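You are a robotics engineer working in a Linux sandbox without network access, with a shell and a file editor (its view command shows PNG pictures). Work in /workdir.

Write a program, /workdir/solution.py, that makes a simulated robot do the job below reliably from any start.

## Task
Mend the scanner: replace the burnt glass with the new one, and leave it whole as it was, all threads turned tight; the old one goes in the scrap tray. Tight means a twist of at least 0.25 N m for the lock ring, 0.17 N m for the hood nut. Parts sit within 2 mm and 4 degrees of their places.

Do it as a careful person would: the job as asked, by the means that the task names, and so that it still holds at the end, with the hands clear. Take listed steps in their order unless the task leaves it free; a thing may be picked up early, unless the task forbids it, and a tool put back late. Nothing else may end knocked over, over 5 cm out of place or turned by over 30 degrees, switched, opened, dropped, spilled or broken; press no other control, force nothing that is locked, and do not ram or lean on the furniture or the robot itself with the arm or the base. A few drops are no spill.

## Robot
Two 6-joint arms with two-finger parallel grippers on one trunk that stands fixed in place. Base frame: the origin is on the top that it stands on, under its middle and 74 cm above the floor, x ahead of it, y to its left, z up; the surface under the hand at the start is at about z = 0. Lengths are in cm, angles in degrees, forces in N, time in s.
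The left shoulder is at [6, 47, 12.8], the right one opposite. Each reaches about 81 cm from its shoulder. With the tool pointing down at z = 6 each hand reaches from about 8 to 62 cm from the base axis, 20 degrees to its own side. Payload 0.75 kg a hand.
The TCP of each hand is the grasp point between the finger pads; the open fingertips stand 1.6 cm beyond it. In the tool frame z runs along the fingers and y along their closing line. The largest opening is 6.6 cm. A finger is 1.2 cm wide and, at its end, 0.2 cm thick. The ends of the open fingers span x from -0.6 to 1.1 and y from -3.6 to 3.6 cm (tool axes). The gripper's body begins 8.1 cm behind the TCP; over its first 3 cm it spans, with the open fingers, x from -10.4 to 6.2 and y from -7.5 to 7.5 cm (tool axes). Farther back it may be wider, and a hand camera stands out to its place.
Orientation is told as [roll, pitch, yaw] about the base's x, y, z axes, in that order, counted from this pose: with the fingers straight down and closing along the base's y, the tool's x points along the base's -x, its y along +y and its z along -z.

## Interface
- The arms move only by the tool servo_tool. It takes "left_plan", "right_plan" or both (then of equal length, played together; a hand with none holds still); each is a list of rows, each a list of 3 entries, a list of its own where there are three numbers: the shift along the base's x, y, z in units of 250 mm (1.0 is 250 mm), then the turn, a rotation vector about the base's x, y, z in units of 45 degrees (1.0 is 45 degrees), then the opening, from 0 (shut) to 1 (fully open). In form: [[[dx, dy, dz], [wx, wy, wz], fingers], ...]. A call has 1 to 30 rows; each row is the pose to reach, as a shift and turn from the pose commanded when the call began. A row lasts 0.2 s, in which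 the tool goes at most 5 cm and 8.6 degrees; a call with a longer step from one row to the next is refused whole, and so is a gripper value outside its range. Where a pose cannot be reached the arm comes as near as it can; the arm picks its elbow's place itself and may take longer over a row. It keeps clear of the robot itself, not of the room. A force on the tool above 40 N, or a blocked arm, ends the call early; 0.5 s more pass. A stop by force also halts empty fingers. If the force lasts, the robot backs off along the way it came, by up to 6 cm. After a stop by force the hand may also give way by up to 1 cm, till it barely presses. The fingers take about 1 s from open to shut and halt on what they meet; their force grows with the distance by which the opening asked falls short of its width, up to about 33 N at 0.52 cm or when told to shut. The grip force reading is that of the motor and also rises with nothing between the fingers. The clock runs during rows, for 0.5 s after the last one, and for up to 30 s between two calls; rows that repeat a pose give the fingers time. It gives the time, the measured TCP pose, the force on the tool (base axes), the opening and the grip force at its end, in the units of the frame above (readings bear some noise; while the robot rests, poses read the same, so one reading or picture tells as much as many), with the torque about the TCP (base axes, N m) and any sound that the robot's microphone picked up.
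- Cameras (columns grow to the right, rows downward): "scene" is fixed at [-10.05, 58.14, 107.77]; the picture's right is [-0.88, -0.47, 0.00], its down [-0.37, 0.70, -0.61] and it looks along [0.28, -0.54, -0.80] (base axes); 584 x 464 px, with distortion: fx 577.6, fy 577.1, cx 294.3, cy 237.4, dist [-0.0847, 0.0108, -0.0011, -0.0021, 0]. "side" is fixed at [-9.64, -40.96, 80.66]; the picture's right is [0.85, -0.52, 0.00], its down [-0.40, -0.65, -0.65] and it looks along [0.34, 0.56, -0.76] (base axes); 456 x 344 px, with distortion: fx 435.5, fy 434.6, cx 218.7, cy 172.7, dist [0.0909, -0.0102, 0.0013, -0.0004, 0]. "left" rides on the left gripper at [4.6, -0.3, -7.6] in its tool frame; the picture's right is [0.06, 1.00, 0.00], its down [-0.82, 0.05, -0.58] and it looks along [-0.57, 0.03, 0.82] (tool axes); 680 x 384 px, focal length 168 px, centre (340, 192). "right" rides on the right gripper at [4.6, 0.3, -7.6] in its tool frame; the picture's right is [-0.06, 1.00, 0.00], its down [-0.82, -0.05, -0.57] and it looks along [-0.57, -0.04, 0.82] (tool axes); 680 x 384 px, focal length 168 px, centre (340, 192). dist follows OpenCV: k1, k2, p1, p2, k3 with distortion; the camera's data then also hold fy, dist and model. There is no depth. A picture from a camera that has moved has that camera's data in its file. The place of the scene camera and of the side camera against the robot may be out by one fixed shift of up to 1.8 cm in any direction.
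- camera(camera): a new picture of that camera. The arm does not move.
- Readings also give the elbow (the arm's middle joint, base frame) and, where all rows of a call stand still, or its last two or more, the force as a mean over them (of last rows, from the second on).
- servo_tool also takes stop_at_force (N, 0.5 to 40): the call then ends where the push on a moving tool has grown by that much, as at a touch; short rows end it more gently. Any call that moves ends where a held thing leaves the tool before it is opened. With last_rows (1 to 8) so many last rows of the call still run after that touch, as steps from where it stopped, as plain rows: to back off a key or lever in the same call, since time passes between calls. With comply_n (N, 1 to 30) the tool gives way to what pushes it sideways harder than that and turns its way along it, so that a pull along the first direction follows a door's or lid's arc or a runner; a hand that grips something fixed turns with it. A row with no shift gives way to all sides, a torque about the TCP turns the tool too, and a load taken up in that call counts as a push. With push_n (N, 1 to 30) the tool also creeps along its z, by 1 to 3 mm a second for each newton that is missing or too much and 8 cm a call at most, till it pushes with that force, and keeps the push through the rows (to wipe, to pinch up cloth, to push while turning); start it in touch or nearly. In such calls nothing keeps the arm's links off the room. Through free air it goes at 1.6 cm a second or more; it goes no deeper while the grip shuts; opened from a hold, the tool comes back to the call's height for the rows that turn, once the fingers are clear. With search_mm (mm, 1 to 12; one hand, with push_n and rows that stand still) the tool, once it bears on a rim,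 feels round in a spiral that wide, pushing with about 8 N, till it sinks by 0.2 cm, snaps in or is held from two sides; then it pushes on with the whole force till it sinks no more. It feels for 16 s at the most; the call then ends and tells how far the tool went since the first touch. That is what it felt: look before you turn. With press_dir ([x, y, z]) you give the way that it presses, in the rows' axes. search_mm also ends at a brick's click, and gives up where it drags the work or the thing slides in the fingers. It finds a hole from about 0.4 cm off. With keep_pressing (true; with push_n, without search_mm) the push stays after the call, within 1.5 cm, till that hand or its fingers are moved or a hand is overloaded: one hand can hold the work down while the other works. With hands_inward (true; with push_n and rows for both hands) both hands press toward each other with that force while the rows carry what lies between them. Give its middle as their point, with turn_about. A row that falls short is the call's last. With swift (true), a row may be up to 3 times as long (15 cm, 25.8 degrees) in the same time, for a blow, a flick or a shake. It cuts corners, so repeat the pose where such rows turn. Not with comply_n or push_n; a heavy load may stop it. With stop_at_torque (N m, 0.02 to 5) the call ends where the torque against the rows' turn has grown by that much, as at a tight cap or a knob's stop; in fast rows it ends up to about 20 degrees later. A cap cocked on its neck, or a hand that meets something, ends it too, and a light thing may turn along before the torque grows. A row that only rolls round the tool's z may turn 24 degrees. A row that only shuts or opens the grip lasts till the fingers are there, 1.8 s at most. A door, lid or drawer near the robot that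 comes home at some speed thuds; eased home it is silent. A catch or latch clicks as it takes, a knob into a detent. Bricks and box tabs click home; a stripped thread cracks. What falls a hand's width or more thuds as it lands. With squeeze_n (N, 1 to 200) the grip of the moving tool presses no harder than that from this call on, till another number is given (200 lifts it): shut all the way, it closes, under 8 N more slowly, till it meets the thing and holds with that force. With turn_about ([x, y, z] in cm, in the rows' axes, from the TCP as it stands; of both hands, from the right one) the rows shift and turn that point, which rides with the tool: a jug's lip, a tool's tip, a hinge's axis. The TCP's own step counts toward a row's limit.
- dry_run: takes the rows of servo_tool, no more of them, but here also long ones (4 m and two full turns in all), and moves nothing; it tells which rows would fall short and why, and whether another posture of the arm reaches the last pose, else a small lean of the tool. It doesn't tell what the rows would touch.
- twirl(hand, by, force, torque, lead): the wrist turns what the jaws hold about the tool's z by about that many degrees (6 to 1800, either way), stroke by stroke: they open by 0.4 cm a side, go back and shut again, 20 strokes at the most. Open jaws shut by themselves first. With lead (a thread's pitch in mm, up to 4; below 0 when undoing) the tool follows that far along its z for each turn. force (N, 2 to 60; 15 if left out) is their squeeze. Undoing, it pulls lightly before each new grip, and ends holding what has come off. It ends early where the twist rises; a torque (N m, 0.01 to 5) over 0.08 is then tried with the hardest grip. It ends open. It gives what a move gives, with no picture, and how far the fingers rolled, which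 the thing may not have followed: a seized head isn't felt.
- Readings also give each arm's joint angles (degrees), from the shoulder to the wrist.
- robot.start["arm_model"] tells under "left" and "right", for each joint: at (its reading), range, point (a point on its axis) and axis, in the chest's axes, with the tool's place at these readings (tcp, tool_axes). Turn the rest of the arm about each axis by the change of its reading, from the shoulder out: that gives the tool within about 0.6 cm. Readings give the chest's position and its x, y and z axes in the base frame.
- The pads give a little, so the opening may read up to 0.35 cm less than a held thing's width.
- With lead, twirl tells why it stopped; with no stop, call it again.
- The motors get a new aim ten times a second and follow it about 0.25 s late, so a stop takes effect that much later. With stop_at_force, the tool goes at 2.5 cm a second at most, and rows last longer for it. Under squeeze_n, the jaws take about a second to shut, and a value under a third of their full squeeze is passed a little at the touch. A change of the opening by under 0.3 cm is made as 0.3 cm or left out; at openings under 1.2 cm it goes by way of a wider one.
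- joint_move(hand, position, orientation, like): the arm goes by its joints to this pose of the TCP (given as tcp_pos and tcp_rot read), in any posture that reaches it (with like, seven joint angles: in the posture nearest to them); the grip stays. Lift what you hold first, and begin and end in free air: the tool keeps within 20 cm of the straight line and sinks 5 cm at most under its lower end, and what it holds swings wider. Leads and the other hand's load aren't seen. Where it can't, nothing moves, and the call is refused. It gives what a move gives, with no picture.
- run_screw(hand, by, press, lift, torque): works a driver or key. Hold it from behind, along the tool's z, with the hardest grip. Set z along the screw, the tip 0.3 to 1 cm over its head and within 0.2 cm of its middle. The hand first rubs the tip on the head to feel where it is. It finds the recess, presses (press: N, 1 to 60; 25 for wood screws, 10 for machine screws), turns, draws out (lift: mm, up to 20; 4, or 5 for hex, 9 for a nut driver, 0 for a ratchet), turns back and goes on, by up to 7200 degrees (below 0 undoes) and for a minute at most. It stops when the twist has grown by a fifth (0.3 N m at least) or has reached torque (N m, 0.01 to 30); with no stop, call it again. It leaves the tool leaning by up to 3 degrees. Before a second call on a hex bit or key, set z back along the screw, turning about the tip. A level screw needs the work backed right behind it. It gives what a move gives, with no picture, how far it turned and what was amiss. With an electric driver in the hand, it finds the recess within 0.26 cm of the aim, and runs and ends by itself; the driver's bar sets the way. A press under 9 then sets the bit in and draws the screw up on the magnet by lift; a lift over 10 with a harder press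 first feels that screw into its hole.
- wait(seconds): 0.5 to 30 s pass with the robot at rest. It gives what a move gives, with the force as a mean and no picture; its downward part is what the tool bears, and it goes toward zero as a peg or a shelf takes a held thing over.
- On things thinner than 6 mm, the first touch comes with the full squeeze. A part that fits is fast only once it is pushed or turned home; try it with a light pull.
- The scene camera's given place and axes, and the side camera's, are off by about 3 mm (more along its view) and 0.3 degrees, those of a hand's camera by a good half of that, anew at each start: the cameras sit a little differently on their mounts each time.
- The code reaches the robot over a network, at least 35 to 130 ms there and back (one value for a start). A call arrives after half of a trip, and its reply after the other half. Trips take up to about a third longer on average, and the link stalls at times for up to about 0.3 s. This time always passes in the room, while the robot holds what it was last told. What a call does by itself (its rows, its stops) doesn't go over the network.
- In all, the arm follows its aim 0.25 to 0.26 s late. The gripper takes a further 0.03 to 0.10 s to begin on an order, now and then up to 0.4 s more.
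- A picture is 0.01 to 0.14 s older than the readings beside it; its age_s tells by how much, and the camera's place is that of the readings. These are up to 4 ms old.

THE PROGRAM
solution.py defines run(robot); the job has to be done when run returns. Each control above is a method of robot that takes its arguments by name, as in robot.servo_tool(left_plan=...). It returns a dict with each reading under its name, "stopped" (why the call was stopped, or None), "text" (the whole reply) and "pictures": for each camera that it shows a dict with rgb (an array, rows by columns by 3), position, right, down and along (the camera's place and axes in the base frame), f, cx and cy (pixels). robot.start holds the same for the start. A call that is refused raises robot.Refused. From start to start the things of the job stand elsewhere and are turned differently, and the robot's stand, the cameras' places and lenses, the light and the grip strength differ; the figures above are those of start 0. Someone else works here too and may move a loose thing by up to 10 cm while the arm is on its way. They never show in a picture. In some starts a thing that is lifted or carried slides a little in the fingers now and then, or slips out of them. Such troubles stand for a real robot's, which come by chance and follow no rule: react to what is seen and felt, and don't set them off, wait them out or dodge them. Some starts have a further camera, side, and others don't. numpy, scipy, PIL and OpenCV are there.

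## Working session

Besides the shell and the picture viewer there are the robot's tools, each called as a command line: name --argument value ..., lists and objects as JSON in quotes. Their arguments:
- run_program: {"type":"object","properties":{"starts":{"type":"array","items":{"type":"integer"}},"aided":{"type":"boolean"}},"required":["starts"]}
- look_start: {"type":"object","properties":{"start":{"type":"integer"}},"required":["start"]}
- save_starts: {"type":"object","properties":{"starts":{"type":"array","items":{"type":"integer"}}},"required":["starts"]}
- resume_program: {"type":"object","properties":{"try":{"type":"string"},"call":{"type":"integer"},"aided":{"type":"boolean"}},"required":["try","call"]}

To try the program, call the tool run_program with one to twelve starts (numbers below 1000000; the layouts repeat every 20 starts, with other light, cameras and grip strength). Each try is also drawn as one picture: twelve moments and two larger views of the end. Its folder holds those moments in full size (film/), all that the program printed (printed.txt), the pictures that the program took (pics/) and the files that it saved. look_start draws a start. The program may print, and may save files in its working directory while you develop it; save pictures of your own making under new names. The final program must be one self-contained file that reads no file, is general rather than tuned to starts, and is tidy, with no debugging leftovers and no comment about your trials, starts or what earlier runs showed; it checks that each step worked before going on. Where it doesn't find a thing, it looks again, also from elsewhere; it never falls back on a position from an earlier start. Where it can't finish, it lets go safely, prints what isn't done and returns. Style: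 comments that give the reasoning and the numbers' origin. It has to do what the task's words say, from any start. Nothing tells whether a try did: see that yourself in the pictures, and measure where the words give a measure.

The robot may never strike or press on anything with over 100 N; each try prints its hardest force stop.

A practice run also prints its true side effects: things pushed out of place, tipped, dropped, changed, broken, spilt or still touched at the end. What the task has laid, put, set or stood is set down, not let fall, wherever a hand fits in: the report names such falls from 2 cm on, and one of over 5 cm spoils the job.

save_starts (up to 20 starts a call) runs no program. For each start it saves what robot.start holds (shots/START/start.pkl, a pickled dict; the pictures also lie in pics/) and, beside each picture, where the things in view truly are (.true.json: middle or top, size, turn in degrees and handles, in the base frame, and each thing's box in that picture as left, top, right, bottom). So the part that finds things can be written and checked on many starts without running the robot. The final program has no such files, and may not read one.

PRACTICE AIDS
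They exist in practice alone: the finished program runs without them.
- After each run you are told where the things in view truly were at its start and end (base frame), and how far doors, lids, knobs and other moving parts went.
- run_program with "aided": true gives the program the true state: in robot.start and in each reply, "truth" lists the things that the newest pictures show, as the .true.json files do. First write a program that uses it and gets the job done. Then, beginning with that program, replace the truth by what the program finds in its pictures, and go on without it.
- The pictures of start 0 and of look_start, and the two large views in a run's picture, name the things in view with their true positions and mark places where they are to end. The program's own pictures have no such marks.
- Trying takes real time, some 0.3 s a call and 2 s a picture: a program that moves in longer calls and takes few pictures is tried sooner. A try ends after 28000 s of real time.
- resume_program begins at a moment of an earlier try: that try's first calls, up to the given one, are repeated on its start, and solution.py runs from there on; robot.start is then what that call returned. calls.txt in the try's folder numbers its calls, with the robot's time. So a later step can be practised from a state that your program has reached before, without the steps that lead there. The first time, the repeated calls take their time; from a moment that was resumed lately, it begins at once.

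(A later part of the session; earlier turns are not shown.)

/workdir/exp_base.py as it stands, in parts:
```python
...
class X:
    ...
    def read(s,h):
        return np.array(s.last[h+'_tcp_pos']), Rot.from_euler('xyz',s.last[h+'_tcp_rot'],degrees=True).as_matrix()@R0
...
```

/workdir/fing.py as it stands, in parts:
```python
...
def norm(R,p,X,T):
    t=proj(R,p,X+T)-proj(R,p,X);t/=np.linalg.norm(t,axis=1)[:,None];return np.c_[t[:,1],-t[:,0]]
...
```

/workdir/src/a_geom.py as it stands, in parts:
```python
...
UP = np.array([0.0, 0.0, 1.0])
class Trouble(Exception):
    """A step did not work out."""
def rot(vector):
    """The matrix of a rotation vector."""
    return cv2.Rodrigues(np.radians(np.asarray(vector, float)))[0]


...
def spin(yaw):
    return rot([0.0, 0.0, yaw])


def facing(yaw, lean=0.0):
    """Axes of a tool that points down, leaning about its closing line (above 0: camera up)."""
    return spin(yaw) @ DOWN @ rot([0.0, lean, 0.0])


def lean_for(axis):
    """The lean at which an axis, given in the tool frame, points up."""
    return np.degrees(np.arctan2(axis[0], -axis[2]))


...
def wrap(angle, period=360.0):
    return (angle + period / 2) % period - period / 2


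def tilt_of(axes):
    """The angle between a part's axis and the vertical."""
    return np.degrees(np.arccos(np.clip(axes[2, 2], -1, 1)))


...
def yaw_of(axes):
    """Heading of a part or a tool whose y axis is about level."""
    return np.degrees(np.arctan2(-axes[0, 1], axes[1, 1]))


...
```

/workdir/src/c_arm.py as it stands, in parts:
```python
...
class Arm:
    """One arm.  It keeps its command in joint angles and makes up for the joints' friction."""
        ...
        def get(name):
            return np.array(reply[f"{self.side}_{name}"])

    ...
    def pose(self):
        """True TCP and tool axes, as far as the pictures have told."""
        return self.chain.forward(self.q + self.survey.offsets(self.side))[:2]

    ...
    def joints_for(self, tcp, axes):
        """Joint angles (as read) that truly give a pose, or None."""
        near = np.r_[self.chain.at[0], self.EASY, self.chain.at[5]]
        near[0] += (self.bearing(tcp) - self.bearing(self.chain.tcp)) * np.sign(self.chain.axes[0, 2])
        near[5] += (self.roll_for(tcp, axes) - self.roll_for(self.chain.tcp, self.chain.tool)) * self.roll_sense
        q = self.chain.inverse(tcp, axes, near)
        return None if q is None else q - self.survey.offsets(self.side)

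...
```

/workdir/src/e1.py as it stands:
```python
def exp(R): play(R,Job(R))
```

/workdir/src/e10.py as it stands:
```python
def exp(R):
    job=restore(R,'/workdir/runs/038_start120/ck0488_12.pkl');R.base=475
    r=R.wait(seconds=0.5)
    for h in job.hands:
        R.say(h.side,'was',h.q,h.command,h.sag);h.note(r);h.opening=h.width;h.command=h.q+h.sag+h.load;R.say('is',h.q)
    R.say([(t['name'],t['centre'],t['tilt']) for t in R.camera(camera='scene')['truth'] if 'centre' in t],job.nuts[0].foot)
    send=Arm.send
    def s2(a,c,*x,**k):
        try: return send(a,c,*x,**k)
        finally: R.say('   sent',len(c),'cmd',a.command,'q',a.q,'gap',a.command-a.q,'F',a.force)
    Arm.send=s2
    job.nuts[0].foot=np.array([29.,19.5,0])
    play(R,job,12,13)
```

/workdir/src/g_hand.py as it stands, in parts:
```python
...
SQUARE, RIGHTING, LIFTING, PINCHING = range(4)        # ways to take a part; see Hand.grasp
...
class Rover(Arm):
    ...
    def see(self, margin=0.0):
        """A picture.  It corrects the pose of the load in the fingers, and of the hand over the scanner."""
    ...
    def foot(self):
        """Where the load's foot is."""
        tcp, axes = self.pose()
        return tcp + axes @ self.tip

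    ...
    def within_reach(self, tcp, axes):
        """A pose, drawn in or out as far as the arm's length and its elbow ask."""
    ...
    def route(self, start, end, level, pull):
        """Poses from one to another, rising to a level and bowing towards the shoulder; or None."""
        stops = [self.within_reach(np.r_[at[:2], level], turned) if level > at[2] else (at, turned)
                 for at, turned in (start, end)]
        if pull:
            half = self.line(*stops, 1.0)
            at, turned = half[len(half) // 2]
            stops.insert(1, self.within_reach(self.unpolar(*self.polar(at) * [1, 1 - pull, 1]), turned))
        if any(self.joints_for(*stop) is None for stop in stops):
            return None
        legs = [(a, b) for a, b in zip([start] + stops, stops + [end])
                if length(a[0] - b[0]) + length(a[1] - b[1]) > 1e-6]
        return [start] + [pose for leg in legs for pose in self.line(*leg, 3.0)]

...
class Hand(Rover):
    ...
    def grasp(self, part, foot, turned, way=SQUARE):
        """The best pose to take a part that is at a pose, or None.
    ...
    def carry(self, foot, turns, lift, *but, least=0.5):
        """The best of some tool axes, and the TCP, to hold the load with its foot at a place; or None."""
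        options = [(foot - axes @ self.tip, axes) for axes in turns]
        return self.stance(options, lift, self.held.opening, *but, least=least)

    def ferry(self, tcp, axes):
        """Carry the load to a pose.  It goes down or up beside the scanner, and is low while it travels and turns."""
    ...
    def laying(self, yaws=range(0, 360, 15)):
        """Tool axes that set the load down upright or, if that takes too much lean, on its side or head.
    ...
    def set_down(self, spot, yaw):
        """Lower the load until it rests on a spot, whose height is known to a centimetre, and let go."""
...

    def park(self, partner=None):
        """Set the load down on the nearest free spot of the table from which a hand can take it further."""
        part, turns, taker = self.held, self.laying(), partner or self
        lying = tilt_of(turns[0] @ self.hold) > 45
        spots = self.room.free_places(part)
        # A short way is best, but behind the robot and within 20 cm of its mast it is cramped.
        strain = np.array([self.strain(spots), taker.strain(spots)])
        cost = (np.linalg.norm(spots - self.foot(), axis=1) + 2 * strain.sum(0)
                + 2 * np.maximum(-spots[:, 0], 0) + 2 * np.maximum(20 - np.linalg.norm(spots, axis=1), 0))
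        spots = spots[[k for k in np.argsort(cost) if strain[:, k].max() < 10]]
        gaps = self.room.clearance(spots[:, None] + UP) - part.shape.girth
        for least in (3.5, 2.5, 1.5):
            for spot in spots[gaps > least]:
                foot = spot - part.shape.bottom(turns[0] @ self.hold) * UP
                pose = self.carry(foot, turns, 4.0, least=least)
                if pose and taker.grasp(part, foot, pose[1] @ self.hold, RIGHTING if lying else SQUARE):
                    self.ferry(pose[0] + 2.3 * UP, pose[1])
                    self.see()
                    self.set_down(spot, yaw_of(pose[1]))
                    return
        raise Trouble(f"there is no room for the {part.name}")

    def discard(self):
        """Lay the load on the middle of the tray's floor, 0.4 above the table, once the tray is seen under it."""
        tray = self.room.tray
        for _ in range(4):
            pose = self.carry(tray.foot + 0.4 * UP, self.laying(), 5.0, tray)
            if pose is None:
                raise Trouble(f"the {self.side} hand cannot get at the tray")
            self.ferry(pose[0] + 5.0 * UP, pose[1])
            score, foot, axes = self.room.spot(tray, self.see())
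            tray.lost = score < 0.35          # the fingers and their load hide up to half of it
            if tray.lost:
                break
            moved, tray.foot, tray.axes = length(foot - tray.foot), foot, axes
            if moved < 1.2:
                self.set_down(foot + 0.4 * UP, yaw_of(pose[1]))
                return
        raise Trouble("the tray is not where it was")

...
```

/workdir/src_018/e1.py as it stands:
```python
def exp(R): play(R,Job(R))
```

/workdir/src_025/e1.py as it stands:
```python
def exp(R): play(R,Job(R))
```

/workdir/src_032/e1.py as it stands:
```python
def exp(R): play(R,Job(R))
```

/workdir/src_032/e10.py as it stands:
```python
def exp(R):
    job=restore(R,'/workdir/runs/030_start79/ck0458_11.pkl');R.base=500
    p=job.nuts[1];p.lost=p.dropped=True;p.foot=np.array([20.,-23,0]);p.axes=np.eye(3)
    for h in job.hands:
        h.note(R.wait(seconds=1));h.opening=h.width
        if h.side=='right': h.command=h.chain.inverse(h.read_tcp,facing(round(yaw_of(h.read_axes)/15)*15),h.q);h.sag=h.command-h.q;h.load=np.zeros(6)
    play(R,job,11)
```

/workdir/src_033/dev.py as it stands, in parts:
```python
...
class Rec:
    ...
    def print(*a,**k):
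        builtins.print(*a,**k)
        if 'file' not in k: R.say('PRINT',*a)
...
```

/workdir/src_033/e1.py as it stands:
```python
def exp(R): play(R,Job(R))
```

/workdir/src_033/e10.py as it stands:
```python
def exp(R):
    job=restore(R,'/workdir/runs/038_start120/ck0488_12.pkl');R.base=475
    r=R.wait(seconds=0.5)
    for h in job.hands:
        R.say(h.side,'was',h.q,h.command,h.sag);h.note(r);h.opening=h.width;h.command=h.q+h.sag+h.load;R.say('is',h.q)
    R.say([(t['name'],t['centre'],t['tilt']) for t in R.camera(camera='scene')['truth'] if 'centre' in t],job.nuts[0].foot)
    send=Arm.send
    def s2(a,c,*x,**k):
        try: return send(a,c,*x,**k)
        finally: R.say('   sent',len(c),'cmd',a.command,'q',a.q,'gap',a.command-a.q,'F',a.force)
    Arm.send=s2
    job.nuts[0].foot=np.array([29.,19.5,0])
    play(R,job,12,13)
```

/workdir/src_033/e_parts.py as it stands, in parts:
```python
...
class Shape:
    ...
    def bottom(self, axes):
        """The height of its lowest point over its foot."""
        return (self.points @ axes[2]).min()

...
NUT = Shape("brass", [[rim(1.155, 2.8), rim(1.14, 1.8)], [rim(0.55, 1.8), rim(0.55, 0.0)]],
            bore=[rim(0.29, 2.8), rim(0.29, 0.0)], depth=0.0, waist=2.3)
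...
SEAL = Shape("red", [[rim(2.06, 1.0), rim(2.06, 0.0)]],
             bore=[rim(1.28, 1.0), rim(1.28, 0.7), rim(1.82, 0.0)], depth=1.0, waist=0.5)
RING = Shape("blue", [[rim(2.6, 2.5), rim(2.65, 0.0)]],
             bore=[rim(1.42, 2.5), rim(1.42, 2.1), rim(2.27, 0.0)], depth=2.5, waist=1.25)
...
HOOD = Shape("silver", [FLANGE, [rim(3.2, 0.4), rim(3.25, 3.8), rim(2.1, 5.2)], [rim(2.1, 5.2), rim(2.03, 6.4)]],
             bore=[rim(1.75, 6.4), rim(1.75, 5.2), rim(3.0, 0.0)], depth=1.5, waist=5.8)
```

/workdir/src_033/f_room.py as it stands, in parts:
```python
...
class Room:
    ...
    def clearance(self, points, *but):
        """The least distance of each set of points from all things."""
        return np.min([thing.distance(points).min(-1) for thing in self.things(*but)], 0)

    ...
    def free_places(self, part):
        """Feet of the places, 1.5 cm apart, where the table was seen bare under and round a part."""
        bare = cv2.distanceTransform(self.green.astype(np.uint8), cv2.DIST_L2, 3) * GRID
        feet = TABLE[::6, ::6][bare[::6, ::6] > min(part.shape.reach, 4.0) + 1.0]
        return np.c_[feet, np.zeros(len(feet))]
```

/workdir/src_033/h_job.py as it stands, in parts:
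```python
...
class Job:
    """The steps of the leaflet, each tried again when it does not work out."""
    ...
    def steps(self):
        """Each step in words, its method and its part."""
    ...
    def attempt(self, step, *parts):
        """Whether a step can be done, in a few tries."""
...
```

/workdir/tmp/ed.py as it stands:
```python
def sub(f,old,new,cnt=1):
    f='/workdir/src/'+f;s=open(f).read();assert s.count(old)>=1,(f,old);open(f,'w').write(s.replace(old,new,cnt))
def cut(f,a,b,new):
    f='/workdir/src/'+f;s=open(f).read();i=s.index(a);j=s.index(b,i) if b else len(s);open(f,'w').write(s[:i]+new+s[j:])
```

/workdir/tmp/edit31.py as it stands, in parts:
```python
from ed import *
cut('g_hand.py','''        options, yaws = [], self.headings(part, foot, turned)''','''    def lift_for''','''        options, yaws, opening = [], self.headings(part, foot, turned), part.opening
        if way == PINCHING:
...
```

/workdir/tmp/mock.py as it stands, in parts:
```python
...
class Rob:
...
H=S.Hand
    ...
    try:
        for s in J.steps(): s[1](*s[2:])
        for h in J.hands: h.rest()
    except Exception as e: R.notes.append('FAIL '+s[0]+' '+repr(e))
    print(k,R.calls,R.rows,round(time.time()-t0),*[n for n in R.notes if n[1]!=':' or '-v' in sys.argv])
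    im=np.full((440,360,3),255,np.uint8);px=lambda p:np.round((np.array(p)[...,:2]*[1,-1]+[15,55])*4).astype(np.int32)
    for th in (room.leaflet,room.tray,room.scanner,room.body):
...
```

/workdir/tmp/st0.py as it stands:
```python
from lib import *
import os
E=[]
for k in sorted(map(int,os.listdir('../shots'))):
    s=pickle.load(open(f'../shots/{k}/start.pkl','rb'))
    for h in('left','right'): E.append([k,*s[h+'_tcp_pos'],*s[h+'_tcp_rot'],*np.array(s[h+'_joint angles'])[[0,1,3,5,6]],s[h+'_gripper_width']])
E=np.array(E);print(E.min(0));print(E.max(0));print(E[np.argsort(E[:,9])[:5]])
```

```bash
cd /workdir; nproc; ./build.sh e1.py; cd tmp; python3 - <<'E'
s=open('mock.py').read()
a=s.index('    try:\n        for s in J.steps()');b=s.index('    im=np.full')
new='''    rng=np.random.default_rng(k+100*int(os.environ.get('SEED',0)));out=[]
    for s in J.steps():
        if s[0].startswith(('put on','put the')):
            p=s[2]
            if p.mounted: p.mounted=False
            for _ in range(200):
                A=spin(rng.uniform(0,360))@rot([0,rng.choice([90,90,180] if p.shape in(NUT,RING,SEAL) else [90,0] if p.shape is not HOOD else [0,0,180]),0])
                f=np.r_[p.foot[:2]+rng.uniform(-9,9,2),-p.shape.bottom(A)]
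                if room.clearance((p.shape.points@A.T+f)[None],p)[0]>.7: break
            p.foot,p.axes=f,A
            R.picks=0;R.set=[]
            ok=J.attempt(*s[1:]);out.append(f'{p.name.split()[0]}{tilt_of(A):.0f}:{R.picks}'+('' if ok else f'FAIL{f}')+(str(sorted(set(R.set))) if R.set else ''))
            if not ok:
                p.mounted=p is not J.burnt
                for h in J.hands: h.held=None
        else: s[1](*s[2:])
    print(k,*out,*sorted(set(n for n in R.notes if n[1]!=':'))[:3],flush=True)
'''
s=s[:a]+new
s=s.replace('ims=[]','''import os
pk=H.pick
def pk2(a,*x): a.robot.picks=getattr(a.robot,'picks',0)+1;pk(a,*x)
H.pick=pk2
def ex(a,p): p.dropped=False
H.examine=ex;S.Job.find=(lambda f:lambda J,*t:[setattr(x,'lost',False) for x in t] if all(x.foot is not None for x in t) else f(J,*t))(S.Job.find)
S.print=lambda m:R.set.append(m[9:])
Rob.wait=lambda s,**k:None
nt=S.Arm.note
S.Arm.note=lambda a,r:r and nt(a,r)
ims=[]''')
open('mock2.py','w').write(s)
E
export OMP_NUM_THREADS=1 OPENBLAS_NUM_THREADS=1; time (seq 0 19 | xargs -P $(nproc) -n 1 timeout 550 python3 mock2.py 2>&1 | sort -n | cut -c1-330)
```

```text
2
                                                              ~~^^^^^^
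                                                              ~~^^^^^^
          ~~~~^^^^^^^^
          ~~~~^^^^^^^^
          ~~~~^^^^^^^^
          ~~~~^^^^^^^^
          ~~~~^^^^^^^^
    def pk2(a,*x): a.robot.picks=getattr(a.robot,'picks',0)+1;pk(a,*x)
    def pk2(a,*x): a.robot.picks=getattr(a.robot,'picks',0)+1;pk(a,*x)
    else: s[1](*s[2:])
    else: s[1](*s[2:])
    else: s[1](*s[2:])
    else: s[1](*s[2:])
    else: s[1](*s[2:])
    hand.pick(part, pose)
    hand.pick(part, pose)
    raise Trouble(f"the {part.name} is hard to get at")
    raise Trouble(f"the {self.side} hand finds no free way")
    raise Trouble(f"the {self.side} hand finds no free way")
    raise Trouble(f"the {self.side} hand finds no free way")
    raise Trouble(f"the {self.side} hand finds no free way")
    self.approach(part, pose, part.opening)
    self.approach(part, pose, part.opening)
    self.discard(part)
    self.discard(part)
    self.discard(part)
    self.discard(part)
    self.discard(part)
    self.ferry(pose[0] + 5.0 * UP, pose[1])
    self.ferry(pose[0] + 5.0 * UP, pose[1])
    self.fetch(part, (tray.foot + 0.4 * UP, np.eye(3)), (SQUARE, RIGHTING)).discard()
    self.fetch(part, (tray.foot + 0.4 * UP, np.eye(3)), (SQUARE, RIGHTING)).discard()
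    self.fetch(part, (tray.foot + 0.4 * UP, np.eye(3)), (SQUARE, RIGHTING)).discard()
    self.fetch(part, (tray.foot + 0.4 * UP, np.eye(3)), (SQUARE, RIGHTING)).discard()
    self.fetch(part, (tray.foot + 0.4 * UP, np.eye(3)), (SQUARE, RIGHTING)).discard()
    self.take(part).park(takers[0])
    self.travel(tcp + (clear + (1.5 if self.room.over_scanner(part.foot) else 3.5)) * UP, axes, opening)
    self.travel(tcp + (clear + (1.5 if self.room.over_scanner(part.foot) else 3.5)) * UP, axes, opening)
    self.travel(tcp, axes)
    self.travel(tcp, axes)
    ~~~~~~~~~^^^^^^
    ~~~~~~~~~^^^^^^^^^^^^
    ~~~~~~~~~^^^^^^^^^^^^
    ~~~~~~~~~~^^^^^^^^^^^^^^^^^^^^^^^^^^^^^
    ~~~~~~~~~~^^^^^^^^^^^^^^^^^^^^^^^^^^^^^
    ~~~~~~~~~~^^^^^^^^^^^^^^^^^^^^^^^^^^^^^^^^^^^^^^^^^^^^^^^^^^^^^^^^^^^^^
    ~~~~~~~~~~^^^^^^^^^^^^^^^^^^^^^^^^^^^^^^^^^^^^^^^^^^^^^^^^^^^^^^^^^^^^^
    ~~~~~~~~~~^^^^^^^^^^^^^^^^^^^^^^^^^^^^^^^^^^^^^^^^^^^^^^^^^^^^^^^^^^^^^
    ~~~~~~~~~~~^^^^^^^^^^^
    ~~~~~~~~~~~^^^^^^^^^^^
    ~~~~~~~~~~~^^^^^^^^^^^^^^^^^^^^^^^^^^^^^^^^^^^^^^^^^^^^^^^^^^^^^^^^^^^^^^^^^^^^^^^^^^^^^^^^^^^^^^^^^
    ~~~~~~~~~~~^^^^^^^^^^^^^^^^^^^^^^^^^^^^^^^^^^^^^^^^^^^^^^^^^^^^^^^^^^^^^^^^^^^^^^^^^^^^^^^^^^^^^^^^^
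    ~~~~~~~~~~~~^^^^^^
    ~~~~~~~~~~~~^^^^^^
    ~~~~~~~~~~~~^^^^^^
    ~~~~~~~~~~~~^^^^^^
    ~~~~~~~~~~~~^^^^^^
    ~~~~~~~~~~~~~^^^^^^^^^^^^^^^^^^^^^^^^^^
    ~~~~~~~~~~~~~^^^^^^^^^^^^^^^^^^^^^^^^^^
    ~~~~~~~~~~~~~~~~~~~~~~~~~~~~~~~~~~~~~~~~~~~~~~~~~~~~~~~~~~~~~~~~~~~~~~~~~~~~~~~^^
    ~~~~~~~~~~~~~~~~~~~~~~~~~~~~~~~~~~~~~~~~~~~~~~~~~~~~~~~~~~~~~~~~~~~~~~~~~~~~~~~^^
  File "/workdir/solution.py", line 1337, in travel
  File "/workdir/solution.py", line 1337, in travel
  File "/workdir/solution.py", line 1337, in travel
  File "/workdir/solution.py", line 1337, in travel
  File "/workdir/solution.py", line 1490, in approach
  File "/workdir/solution.py", line 1490, in approach
  File "/workdir/solution.py", line 1511, in pick
  File "/workdir/solution.py", line 1511, in pick
  File "/workdir/solution.py", line 1574, in ferry
  File "/workdir/solution.py", line 1574, in ferry
  File "/workdir/solution.py", line 1643, in discard
  File "/workdir/solution.py", line 1643, in discard
  File "/workdir/solution.py", line 1955, in take
  File "/workdir/solution.py", line 1968, in fetch
  File "/workdir/solution.py", line 1968, in fetch
  File "/workdir/solution.py", line 1970, in fetch
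  File "/workdir/solution.py", line 2001, in discard
  File "/workdir/solution.py", line 2001, in discard
  File "/workdir/solution.py", line 2001, in discard
  File "/workdir/solution.py", line 2001, in discard
  File "/workdir/solution.py", line 2001, in discard
  File "/workdir/solution.py", line 2026, in review
  File "/workdir/solution.py", line 2026, in review
  File "/workdir/solution.py", line 2026, in review
  File "/workdir/solution.py", line 2026, in review
  File "/workdir/solution.py", line 2026, in review
  File "/workdir/tmp/mock2.py", line 42, in pk2
  File "/workdir/tmp/mock2.py", line 42, in pk2
  File "/workdir/tmp/mock2.py", line 74, in <module>
  File "/workdir/tmp/mock2.py", line 74, in <module>
  File "/workdir/tmp/mock2.py", line 74, in <module>
  File "/workdir/tmp/mock2.py", line 74, in <module>
  File "/workdir/tmp/mock2.py", line 74, in <module>
0 burnt0:1 new90:9FAIL[36.41 -7.29  1.77]['the left hand finds no free way', 'the right hand finds no free way'] seal90:2 lock180:3 hood0:1 hood90:3 hood90:2
Traceback (most recent call last):
Traceback (most recent call last):
Traceback (most recent call last):
Traceback (most recent call last):
Traceback (most recent call last):
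solution.Trouble: the burnt glass is hard to get at
solution.Trouble: the right hand finds no free way
solution.Trouble: the right hand finds no free way
solution.Trouble: the right hand finds no free way
solution.Trouble: the right hand finds no free way
1 burnt0:1 new0:1 seal90:2 lock90:3 hood0:1 hood90:3 hood180:3
3 burnt0:1 new90:3 seal90:2 lock90:2 hood180:3 hood180:3 hood90:2
4 burnt0:1 new0:1 seal180:3 lock180:3 hood0:1 hood90:2 hood90:3
6 burnt0:2 new0:1 seal180:3 lock90:3 hood180:3 hood90:2 hood90:2
7 burnt0:2 new0:1 seal90:2 lock90:2 hood180:3 hood90:3 hood180:3
9 burnt90:2['the burnt glass is hard to get at'] new90:2 seal90:2 lock90:3 hood180:3 hood180:3 hood180:3
10 burnt90:2 new90:3 seal90:2 lock90:2 hood0:2 hood90:3 hood90:2
11 burnt90:2['the burnt glass is hard to get at'] new0:1 seal180:3 lock90:3 hood180:3 hood90:2 hood90:2
13 burnt0:2 new0:1 seal90:3 lock90:2 hood180:3 hood90:2 hood90:3
14 burnt90:2['the burnt glass is hard to get at'] new90:2 seal90:3 lock90:3 hood0:1 hood180:3 hood90:3
15 burnt0:1 new90:3 seal90:3 lock90:3 hood0:1 hood180:9FAIL[ 10.44 -17.05   2.8 ]['the right hand finds no free way'] hood90:3
16 burnt0:2 new0:1 seal90:2 lock90:3 hood180:3 hood180:3 hood90:3
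17 burnt90:2 new90:3 seal90:2 lock90:3 hood0:1 hood180:3 hood90:3
19 burnt0:2 new90:3 seal180:3 lock90:2 hood180:3 hood90:3['the hood nut is hard to get at'] hood90:3
real	8m21.409s
user	8m17.925s
sys	0m1.730s
```

```bash
cd /workdir/tmp; python3 - <<'E'
s=open('mock2.py').read()
s=s.replace("        else: s[1](*s[2:])","        elif not s[0].startswith('see that'): s[1](*s[2:])")
s=s.replace("ims=[]\n","""
tr=H.travel;pa=S.Arm.path
def pa2(a,poses):
    r=pa(a,poses)
    if r is None:
        P=[a.joints_for(*p) for p in poses]
        if any(q is None for q in P): a.robot.why.append('none')
        else:
            P=np.array([a.q,*P]);d=np.abs(np.diff(P,axis=0)).max(1);i=d.argmax();a.robot.why.append(f'jump {d.max():.0f} at {i}/{len(d)} {P[i].round()} {P[i+1].round()} maxabs {np.abs(P).max(0).round()} min {P.min(0).round()}')
    return r
S.Arm.path=pa2;Rob.why=[]
def tr2(a,*x):
    a.robot.why=[]
    try: tr(a,*x)
    except Trouble:
        if os.environ.get('V') and not getattr(a.robot,'told',0)>2:
            a.robot.told=getattr(a.robot,'told',0)+1
            print('NOWAY',a.side,a.held and a.held.name,a.pose()[0],a.q.round(),'->',x[0],a.joints_for(*x[:2]),len(a.robot.why),*a.robot.why[:3],sep='\\n   ',flush=True)
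        raise
H.travel=tr2
ims=[]
""")
open('mock2.py','w').write(s)
E
export OMP_NUM_THREADS=1 OPENBLAS_NUM_THREADS=1; time V=1 timeout 560 python3 mock2.py 0 15 2 5 8 12 18 2>&1 | cut -c1-330
```

```text
NOWAY
   right
   new glass
   [36.07 -6.24  5.07]
   [ 54.  35.  73.  -0.  73. -54.]
   ->
   [-12.78   7.28   5.07]
   [109.09  52.61  39.76  -0.02  87.67 -25.97]
   0
NOWAY
   left
   None
   [33.58 42.15 31.  ]
   [ 10. -13.  88.  -0. 105.  -0.]
   ->
   [-7.75 -8.75  6.64]
   [103.86  52.53  36.91  -0.02  90.59 -31.18]
   0
NOWAY
   left
   None
   [33.58 42.15 31.  ]
   [ 10. -13.  88.  -0. 105.  -0.]
   ->
   [-7.75 -8.75  6.64]
   [103.86  52.53  36.91  -0.02  90.59 -31.18]
   0
0 burnt0:1 new90:9FAIL[36.41 -7.29  1.77]['the left hand finds no free way', 'the right hand finds no free way'] seal90:2 lock180:3 hood0:1 hood90:3 hood90:2
NOWAY
   right
   None
   [ 10.15 -19.84   5.21]
   [116.  -1. 149. -70.  57. 140.]
   ->
   [ 11.49 -19.06   7.51]
   [  61.93   22.41  105.54   24.9    98.52 -155.12]
   5
   jump 112 at 15/50 [ 87. -29. 155. -73.  10.  80.] [ 80. -29. 155.  31.   2. -32.] maxabs [116.  29. 155.  80. 105. 155.] min [  51.  -29.  103.  -77.    2. -155.]
   jump 149 at 17/45 [ 78. -27. 164. -21.  -9.  18.] [  70.  -26.  164.  118.   16. -131.] maxabs [116.  27. 164. 139.  99. 155.] min [  46.  -27.  105. -139.   -9. -155.]
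   jump 148 at 14/46 [ 80. -20. 159.  -6. -11.   5.] [  73.  -18.  158.  133.   15. -143.] maxabs [116.  22. 160. 139.  99. 155.] min [  51.  -20.  105. -139.  -11. -155.]
NOWAY
   right
   None
   [ 10.15 -19.84   9.21]
   [116.  -9. 146. -64.  61. 129.]
   ->
   [ 11.49 -19.06   7.51]
   [  61.93   22.41  105.54   24.9    98.52 -155.12]
   5
   jump 142 at 12/44 [ 80. -22. 158.  -8.  -8.   7.] [  73.  -20.  157.  125.   14. -135.] maxabs [116.  23. 159. 128.  99. 155.] min [  51.  -23.  105. -128.   -8. -155.]
   jump 112 at 13/48 [ 87. -29. 155. -73.  10.  80.] [ 80. -29. 155.  31.   2. -32.] maxabs [116.  29. 155.  80. 105. 155.] min [  51.  -29.  103.  -77.    2. -155.]
   jump 149 at 15/43 [ 78. -30. 163. -33.  -6.  30.] [  70.  -29.  163.  108.   15. -120.] maxabs [116.  30. 163. 124.  99. 155.] min [  46.  -30.  105. -124.   -6. -155.]
NOWAY
   right
   None
   [ 10.15 -19.84  13.21]
   [116. -16. 143. -59.  66. 118.]
   ->
   [ 11.49 -19.06   7.51]
   [  61.93   22.41  105.54   24.9    98.52 -155.12]
   3
   jump 143 at 11/43 [ 87. -29. 155. -77.   9.  84.] [ 80. -28. 155.  58.   1. -59.] maxabs [116.  29. 155.  88.  99. 155.] min [  51.  -29.  106.  -77.    1. -155.]
   jump 128 at 11/44 [ 87. -29. 155. -75.   9.  82.] [ 80. -28. 155.  46.   2. -46.] maxabs [116.  29. 155.  85.  99. 155.] min [  51.  -29.  105.  -76.    2. -155.]
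   jump 81 at 11/46 [ 87. -31. 154. -59.  11.  66.] [ 80. -30. 154.  14.   5. -15.] maxabs [116.  31. 154.  75. 105. 155.] min [  51.  -31.  103.  -71.    5. -155.]
15 burnt0:1 new90:3 seal90:3 lock90:3 hood0:1 hood180:9FAIL[ 10.44 -17.05   2.8 ]['the right hand finds no free way'] hood90:3
NOWAY
   right
   None
   [ 33.57 -42.14  31.  ]
   [ 10. -13.  88.  -0. 105.  -0.]
   ->
   [-10.8    5.18   6.64]
   [107.85  43.76  53.37  -0.03  82.89 -42.2 ]
   0
NOWAY
   right
   None
   [ 33.57 -42.14  31.  ]
   [ 10. -13.  88.  -0. 105.  -0.]
   ->
   [-10.8    5.18   6.64]
   [107.85  43.76  53.37  -0.03  82.89 -42.2 ]
   0
NOWAY
   right
   None
   [ 33.57 -42.14  31.  ]
   [ 10. -13.  88.  -0. 105.  -0.]
   ->
   [-10.8    5.18   6.64]
   [107.85  43.76  53.37  -0.03  82.89 -42.2 ]
   0
2 burnt90:9FAIL[22.91  8.3   1.77]['the right hand finds no free way', 'there is no room for the burnt glass'] new0:1 seal180:3 lock90:2 hood0:1 hood90:2 hood90:2
NOWAY
   left
   burnt glass
   [23.87  2.86  5.07]
   [ 68.  29.  83.  -0.  68. -96.]
   ->
   [-12.2   -6.65   5.07]
   [108.72  49.88  44.97   0.04  85.17  48.68]
   0
NOWAY
   right
   None
   [ 33.56 -42.12  31.  ]
   [ 10. -13.  88.   0. 105.  -0.]
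   ->
   [-9.25  8.25  6.64]
   [105.43  51.97  37.98  -0.02  90.08 -29.63]
   0
NOWAY
   right
   None
   [ 33.56 -42.12  31.  ]
   [ 10. -13.  88.   0. 105.  -0.]
   ->
   [-9.25  8.25  6.64]
   [105.43  51.97  37.98  -0.02  90.08 -29.63]
   0
5 burnt90:9FAIL[23.49  2.74  1.77]['the left hand finds no free way', 'the right hand finds no free way'] new0:1 seal180:3 lock90:3 hood180:3 hood90:2 hood180:3
NOWAY
   left
   burnt glass
   [28.75  4.31  5.07]
   [62. 30. 80.  0. 69. 81.]
   ->
   [-12.55  -7.95   5.07]
   [108.66  55.13  34.92  -0.01  89.99 -11.36]
   0
NOWAY
   right
   burnt glass
   [-6.18  9.8   4.6 ]
   [102.  56.  35.  -0.  89. -18.]
   ->
   [ 20.15 -30.85   7.7 ]
   [ 48.78 -19.21 140.14   0.01  59.13   3.72]
   0
NOWAY
   right
   burnt glass
   [-6.18  9.8   4.6 ]
   [102.  56.  35.  -0.  89. -18.]
   ->
   [ -0.09 -20.16   4.6 ]
   [102.79  -3.77 131.99   0.    51.84  -2.26]
   0
8 burnt90:9FAIL[27.71  3.96  1.77]['the left hand finds no free way', 'the right hand finds no free way'] new0:1 seal90:3 lock90:2 hood0:1 hood180:3 hood90:3
NOWAY
   right
   hood nut
   [23.48 -5.    4.45]
   [ 67.  26.  90.  -0.  65. -33.]
   ->
   [-13.88   7.5    4.45]
   [110.05  55.17  36.03   0.05  88.79  95.  ]
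   0
12 burnt0:0FAIL[ 7.42  5.64 -0.  ]['the burnt glass is hard to get at'] new90:3 seal90:3 lock180:3 hood180:4 hood90:3['the right hand finds no free way'] hood180:3
NOWAY
   right
   burnt glass
   [-6.18  9.8   4.6 ]
   [102.  56.  35.  -0.  90. -18.]
   ->
   [ 29.   -33.63   7.7 ]
   [ 30.2   -9.24 130.79   0.    58.5    0.15]
   0
NOWAY
   right
   burnt glass
   [-6.18  9.8   4.6 ]
   [102.  56.  35.  -0.  90. -18.]
   ->
   [ -0.09 -20.16   4.6 ]
   [102.78  -3.77 131.98  -0.    51.84  -2.26]
   0
NOWAY
   right
   burnt glass
   [-6.18  9.8   4.6 ]
   [102.  56.  35.  -0.  90. -18.]
   ->
   [ -0.09 -20.16   4.6 ]
   [102.78  -3.77 131.98  -0.    51.84  -2.26]
   0
18 burnt90:8FAIL[21.79  0.19  1.77]['the burnt glass is hard to get at', 'the right hand finds no free way'] new0:1 seal90:3 lock90:3 hood180:3 hood180:9FAIL[ 25.02 -20.69   2.8 ]['the right hand finds no free way'] hood180:3
real	4m59.467s
user	4m56.280s
sys	0m0.340s
```

```bash
cd /workdir/tmp; python3 - <<'E'
from ed import *
cut('g_hand.py','''    def park(self, partner=None):''','''    def discard(self):''','''    def berth(self, spot, taker, least):
        """A pose that has the load on a spot, turned so that a hand can take it further; or None."""
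        part, turns = self.held, self.laying()
        foot = spot - part.shape.bottom(turns[0] @ self.hold) * UP
        way = RIGHTING if tilt_of(turns[0] @ self.hold) > 45 else SQUARE
        while pose := self.carry(foot, turns, 4.0, least=least):
            if taker.grasp(part, foot, pose[1] @ self.hold, way):
                break
            turns = [axes for axes in turns if abs(wrap(yaw_of(axes) - yaw_of(pose[1]))) > 50]
        return pose

    def park(self, partner=None):
        """Set the load down on the nearest free spot of the table from which a hand can take it further."""
        part, taker = self.held, partner or self
        spots = self.room.free_places(part)
        # A short way is best, but within 20 cm of the robot's mast it is cramped, and behind it there is no way.
        strain = np.array([self.strain(spots), taker.strain(spots)])
        cost = (np.linalg.norm(spots - self.foot(), axis=1) + 2 * strain.sum(0)
                + 2 * np.maximum(20 - np.linalg.norm(spots, axis=1), 0))
        spots = spots[[k for k in np.argsort(cost) if strain[:, k].max() < 10 and spots[k, 0] > -1]]
        gaps = self.room.clearance(spots[:, None] + UP) - part.shape.girth
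        for least in (3.5, 2.5, 1.5):
            for spot in spots[gaps > least]:
                if pose := self.berth(spot, taker, least):
                    self.ferry(pose[0] + 2.3 * UP, pose[1])
                    self.see()
                    self.set_down(spot, yaw_of(pose[1]))
                    return
        raise Trouble(f"there is no room for the {part.name}")

''')
sub('g_hand.py','''        """Poses from one to another, rising to a level and bowing towards the shoulder; or None."""
        stops = [self.within_reach(np.r_[at[:2], level], turned) if level > at[2] else (at, turned)
                 for at, turned in (start, end)]
''','''        """Poses from one to another, rising to a level and bowing towards the shoulder; or None.

        Up there the tool leans little: rolling round with much lean would straighten the wrist."""
        def raised(at, turned):
            lean = np.clip(lean_for(turned[2]), -15, 15)
            return self.within_reach(np.r_[at[:2], level], facing(yaw_of(turned), lean))

        stops = [raised(*stop) if level > stop[0][2] else stop for stop in (start, end)]
''')
E
cd ..; ./build.sh e1.py; cd tmp; export OMP_NUM_THREADS=1 OPENBLAS_NUM_THREADS=1; time V=1 timeout 570 python3 mock2.py 0 15 2 5 8 12 18 1 3 4 6 7 9 10 11 13 14 16 17 19 2>&1 | cut -c1-330
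```

```text
0 burnt0:1 new90:3 seal90:2 lock180:3 hood0:1 hood90:3 hood90:2
15 burnt0:1 new90:3 seal90:3 lock90:3 hood0:1 hood180:3 hood90:3
2 burnt90:4['there is no room for the burnt glass'] new0:1 seal180:3 lock90:2 hood0:1 hood90:2 hood90:2
5 burnt90:4['there is no room for the burnt glass'] new0:1 seal180:3 lock90:3 hood180:3 hood90:2 hood180:3
8 burnt90:2 new0:1 seal90:3 lock90:2 hood0:1 hood180:3 hood90:3
12 burnt0:0FAIL[ 7.42  5.64 -0.  ]['the burnt glass is hard to get at'] new90:3 seal90:2 lock180:3 hood180:4 hood90:3 hood180:3
18 burnt90:2['the burnt glass is hard to get at'] new0:1 seal90:3 lock90:3 hood180:3 hood180:3 hood180:3
1 burnt0:1 new0:1 seal90:3 lock90:3 hood0:1 hood90:3 hood180:3
3 burnt0:1 new90:3 seal90:2 lock90:2 hood180:3 hood180:3 hood90:2
4 burnt0:1 new0:1 seal180:3 lock180:3 hood0:1 hood90:2 hood90:3
6 burnt0:2 new0:1 seal180:3 lock90:3 hood180:3 hood90:2 hood90:2
7 burnt0:2 new0:1 seal90:2 lock90:2 hood180:3 hood90:3 hood180:3
9 burnt90:2['the burnt glass is hard to get at'] new90:2 seal90:2 lock90:3 hood180:3 hood180:3 hood180:3
10 burnt90:2 new90:2 seal90:3 lock90:2['the lock ring is hard to get at'] hood0:2 hood90:3 hood90:2
11 burnt90:2['the burnt glass is hard to get at'] new0:1 seal90:2 lock180:3 hood0:1 hood90:2 hood180:3
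13 burnt0:2 new0:1 seal90:3 lock90:2 hood180:3 hood90:2 hood90:3
14 burnt90:2['the burnt glass is hard to get at'] new90:2 seal90:3 lock90:3 hood0:1 hood180:3 hood90:3
16 burnt0:2 new90:2 seal180:3 lock90:2 hood180:3 hood180:3 hood90:3
17 burnt90:2 new90:3 seal90:2 lock90:3 hood0:1 hood180:3 hood90:3
19 burnt0:2 new90:3 seal180:3 lock90:2 hood180:3 hood90:3['the hood nut is hard to get at'] hood90:3
real	5m50.483s
user	5m46.902s
sys	0m0.594s
```

```bash
cd /workdir/tmp; export OMP_NUM_THREADS=1 OPENBLAS_NUM_THREADS=1; time python3 mock.py 2>&1 | cut -c1-200; cd ..; ./build.sh e10.py; cat src/e7.py src/e8.py
```

```text
0 175 1553 7
1 175 1529 9
2 175 1579 10
3 183 1562 9
4 179 1626 7
5 173 1611 9
6 185 1671 10
7 176 1646 8
8 180 1729 9
9 177 1565 9
10 186 1721 12
11 180 1601 11
12 187 1607 10
13 175 1629 7
14 175 1547 7
15 181 1651 8
16 190 1755 12
17 181 1566 9
18 181 1667 8
19 177 1592 9
def insert2(self):
    R=self.robot;part=self.held
    def axes_at(yaw):
        if part.shape is HOOD: return self.survey.axes @ self.hold.T
        return facing(yaw) if part.tight else self.upright(yaw)
    def over(height): return self.survey.place([*part.seat[:2], height])
    lift = part.gates[0] + 1.2 - part.seat[2]
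    pose = self.carry(over(part.seat[2]), [axes_at(yaw) for yaw in self.headings(part)], lift, *self.room.assembly())
    yaw = yaw_of(pose[1]);self.travel(pose[0] + lift * UP, pose[1]);self.see()
    gate=part.gates[-1]
    for k,ang in enumerate((0,) if part.shape in(SEAL,GLASS) else (0,90,200,300)):
        off=spin(ang)@[.28,0,0]
        for g in part.gates[:-1] if k==0 else ():
            self.move(over(g+.45)-axes_at(yaw)@self.tip,axes_at(yaw),speed=.8);self.see();self.settle(over(g+.45),axes_at(yaw),self.tip)
        self.move(over(gate+.45)-axes_at(yaw)@self.tip,axes_at(yaw),speed=.8,free=k==0);self.see()
        self.settle(over(gate+.3)+off,axes_at(yaw),self.tip);self.see()
        R.say('before',rel(self,self.foot()),self.force)
        t=R.t
        r=R.servo_tool(**self.rows([self.command]*3,[self.opening]*3),push_n=6 if part.shape in(SEAL,GLASS) else 10,search_mm=4);self.note(r)
        R.say('after',R.t-t,rel(self,self.foot()),self.force,r['stopped'],{a:b for a,b in r.items() if not a.startswith(('left','right','chest','text','pic','truth'))})
        self.command,self.load=self.q+self.sag,np.zeros(6)
        if not r['stopped']:
            r=R.servo_tool(**self.rows([self.command+self.rise(-.2*k) for k in (1,2,3)],[self.opening]*3),stop_at_force=0.5);self.note(r)
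            R.say('sync',rel(self,self.foot()),self.force,r['stopped']);self.command=self.q+self.sag
        self.see()
        self.send([self.command]*2);R.say('still',rel(self,self.foot()),self.force)
old=Hand.insert
Hand.insert=lambda s:old(s) if s.held.shape in(SEAL,GLASS) else insert2(s)
def tig(self,part):
    part.place[2]=part.seat[2];self.withdraw(part)
Hand.tighten=tig
Job.TRIES=1
def exp(R):
    job=restore(R,'/workdir/runs/018_start9/ck0261_7.pkl');R.base=260
    play(R,job,7,13)
# lay parts on their side and head, look at them, and let the job turn them up again
def exp(R):
    job=restore(R,'/workdir/runs/018_start9/ck0261_7.pkl');R.base=260
    room=job.room;room.things()
    def flip(part): part.foot=part.foot+part.axes[:,2]*part.shape.height;part.axes=part.axes@rot([0,180,0])
    def look(part):
        a=part.axes;n=R.n
        R.say('EXPECT',part.name,part.foot+part.axes[:,2]*part.shape.height/2,part.axes[:,2])
        f=part.foot;m=part.middle();part.dropped=True
        job.locate(part)
        pickle.dump((part.name,f,a,m,n,R.n),open(f'exp{R.n:04d}.pk','wb'))
        if part.axes[:,2]@a[:,2]<-.5: R.say('WRONG WAY ROUND');flip(part)
        if part.axes[:,2]@a[:,2]<.9: R.say('WRONG');part.foot,part.axes=f,a
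    def tip_over(part):
        hand=job.use(job.nearest(part.foot)[0]);opts=[]
        for yaw in hand.headings(part,part.foot,part.axes):
            for lean in (-52,38):
                pose=hand.bite(part,part.foot,part.axes,yaw,lean);other=facing(yaw,-14-lean)
                if (other@pose[1].T@part.axes)[2,2]<part.axes[2,2]-.5: opts.append(pose)
        pose=hand.stance(opts,2.3,part.opening,part)
        hand.pick(part,pose);lean=-14-round(lean_for(pose[1][2]))
        hand.laying=lambda yaws=range(0,360,15):[facing(y,lean) for y in yaws]
        g=hand.grasp
        def both(p,f,t,way): return g(p,f,t,RIGHTING) and (tilt_of(t)>150 or g(p,f+t[:,2]*p.shape.height,t@rot([0,180,0]),RIGHTING))
        hand.grasp=both
        try: hand.park()
        finally: del hand.laying,hand.grasp
        look(part)
    for part in PARTS(job):
        try:
            for k in range(2):
                R.say('=====',part.name,k,f't={R.t} real={time.time()-R.t0:.0f}');tip_over(part)
            R.say('===== up again')
            for k in range(3):
                if tilt_of(part.axes)>20: job.take(part).park();look(part)
        except Exception as e:
            R.say('FAILED',traceback.format_exc(limit=-3));job.recover()
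def PARTS(job): return job.seal,job.ring,job.nuts[0]
real	2m58.863s
user	2m56.419s
sys	0m0.658s
```

resume_program --try "033_start120" --call 475 --aided true

```text
start 120: the program ran to its end; ended at 1098 s after 146 calls; force stops 0; side effects: none; picture: runs/040_start120/film.png
truly, at the start (base frame, cm): new glass middle [37.8, 1.2, 0.8], turned -105.0 degrees; seal ring middle [24.5, 5.0, 8.8], turned -90.0 degrees; air hood middle [24.5, 5.0, 9.4], turned -90.0 degrees; lock ring middle [24.5, 5.0, 8.3], turned -90.0 degrees; hood nut middle [24.5, 12.0, 8.0], turned -90.0 degrees; hood nut middle [24.5, -2.0, 8.0], turned -90.0 degrees; burnt glass middle [24.5, 5.0, 8.0], turned -90.0 degrees; scrap tray top [23.7, -16.5, 0.4], turned -131.0 degrees; scrap tray middle [23.7, -16.5, 1.3], turned -131.0 degrees; leaflet middle [54.2, -3.1, 13.3], turned -93.0 degrees
truly, at the end (base frame, cm): air hood middle [24.4, 5.1, 9.4], turned -90.0 degrees; lock ring middle [24.5, 5.0, 8.3], turned 176.0 degrees; hood nut middle [24.5, 12.0, 8.0], turned 141.0 degrees; hood nut middle [24.5, -2.0, 8.0], turned 134.0 degrees; burnt glass middle [23.7, -16.8, 1.2], turned -75.0 degrees; scrap tray top [23.7, -16.5, 0.4], turned -131.0 degrees; scrap tray middle [23.7, -16.5, 1.3], turned -131.0 degrees; leaflet middle [54.2, -3.1, 13.3], turned -93.0 degrees
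Setback: the hood nut is not where it was
```

```bash
cd /workdir; ./build.sh e1.py; df -h /workdir | tail -1; cat tmp/ins.py; cat tmp/tw.py
```

```text
/dev/vda        252G  6.7G   75G   9% /
import sys,re,glob,numpy as np
for f in sorted(glob.glob(f'/workdir/runs/{sys.argv[1]}_*/log.txt')):
    L=open(f).read().split('\n');out=[];cur=None
    for l in L:
        m=re.match(r'\d+ +===== \d+ (.*) t=',l)
        if m: step=m.group(1);cur=None
        if re.match(r'\d+ +insert',l): cur=[step.split()[-2][0]+step.split()[-1][0]+':'];out.append(cur)
        m=re.match(r'\d+ +lower (True|False) \[(.*?)\] rel',l)
        if m and cur is not None and m.group(1)=='True': cur.append(m.group(2).split()[2])
        if re.match(r'\d+ +(park|start_thread|behold)',l): cur=None
    tw=[float(re.search(r'tw (\S+)',a).group(1)) for a,b in zip(L,L[1:]) if ' turn ' in a and re.search(r'grip [1-9]',b) and float(re.search(r'tw (\S+)',a).group(1))>.3]
    print(f.split('/')[-2],' | '.join(' '.join(c) for c in out),'tw',tw,'weak',sum('weak' in l for l in L),'settle',sum('settle off' in l for l in L),[l.split()[-1] for l in L if 'DONE' in l or 'STOPPED' in l])
import sys,re,glob
for f in sorted(glob.glob(f'/workdir/runs/{sys.argv[1]}_*/log.txt')):
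    L=[l for l in open(f).read().split('\n')]
    out=[];cur=None
    for l in L:
        m=re.match(r'\d+ +tighten \w (.*) t=',l)
        if m: cur=[m.group(1)];out.append(cur)
        if '=====' in l: cur=None
        m=re.search(r'turn (\S+) (True|False) roll (\S+) tw (\S+)',l)
        if m and cur is not None and (m.group(2)=='True' or m.group(1)=='-4'): cur.append(('S' if m.group(2)=='True' else '')+m.group(4)+'@'+str(round(float(m.group(3)))))
    for c in out:
        if c[0].startswith(sys.argv[2]): print(f.split('/')[-2],*c)
```

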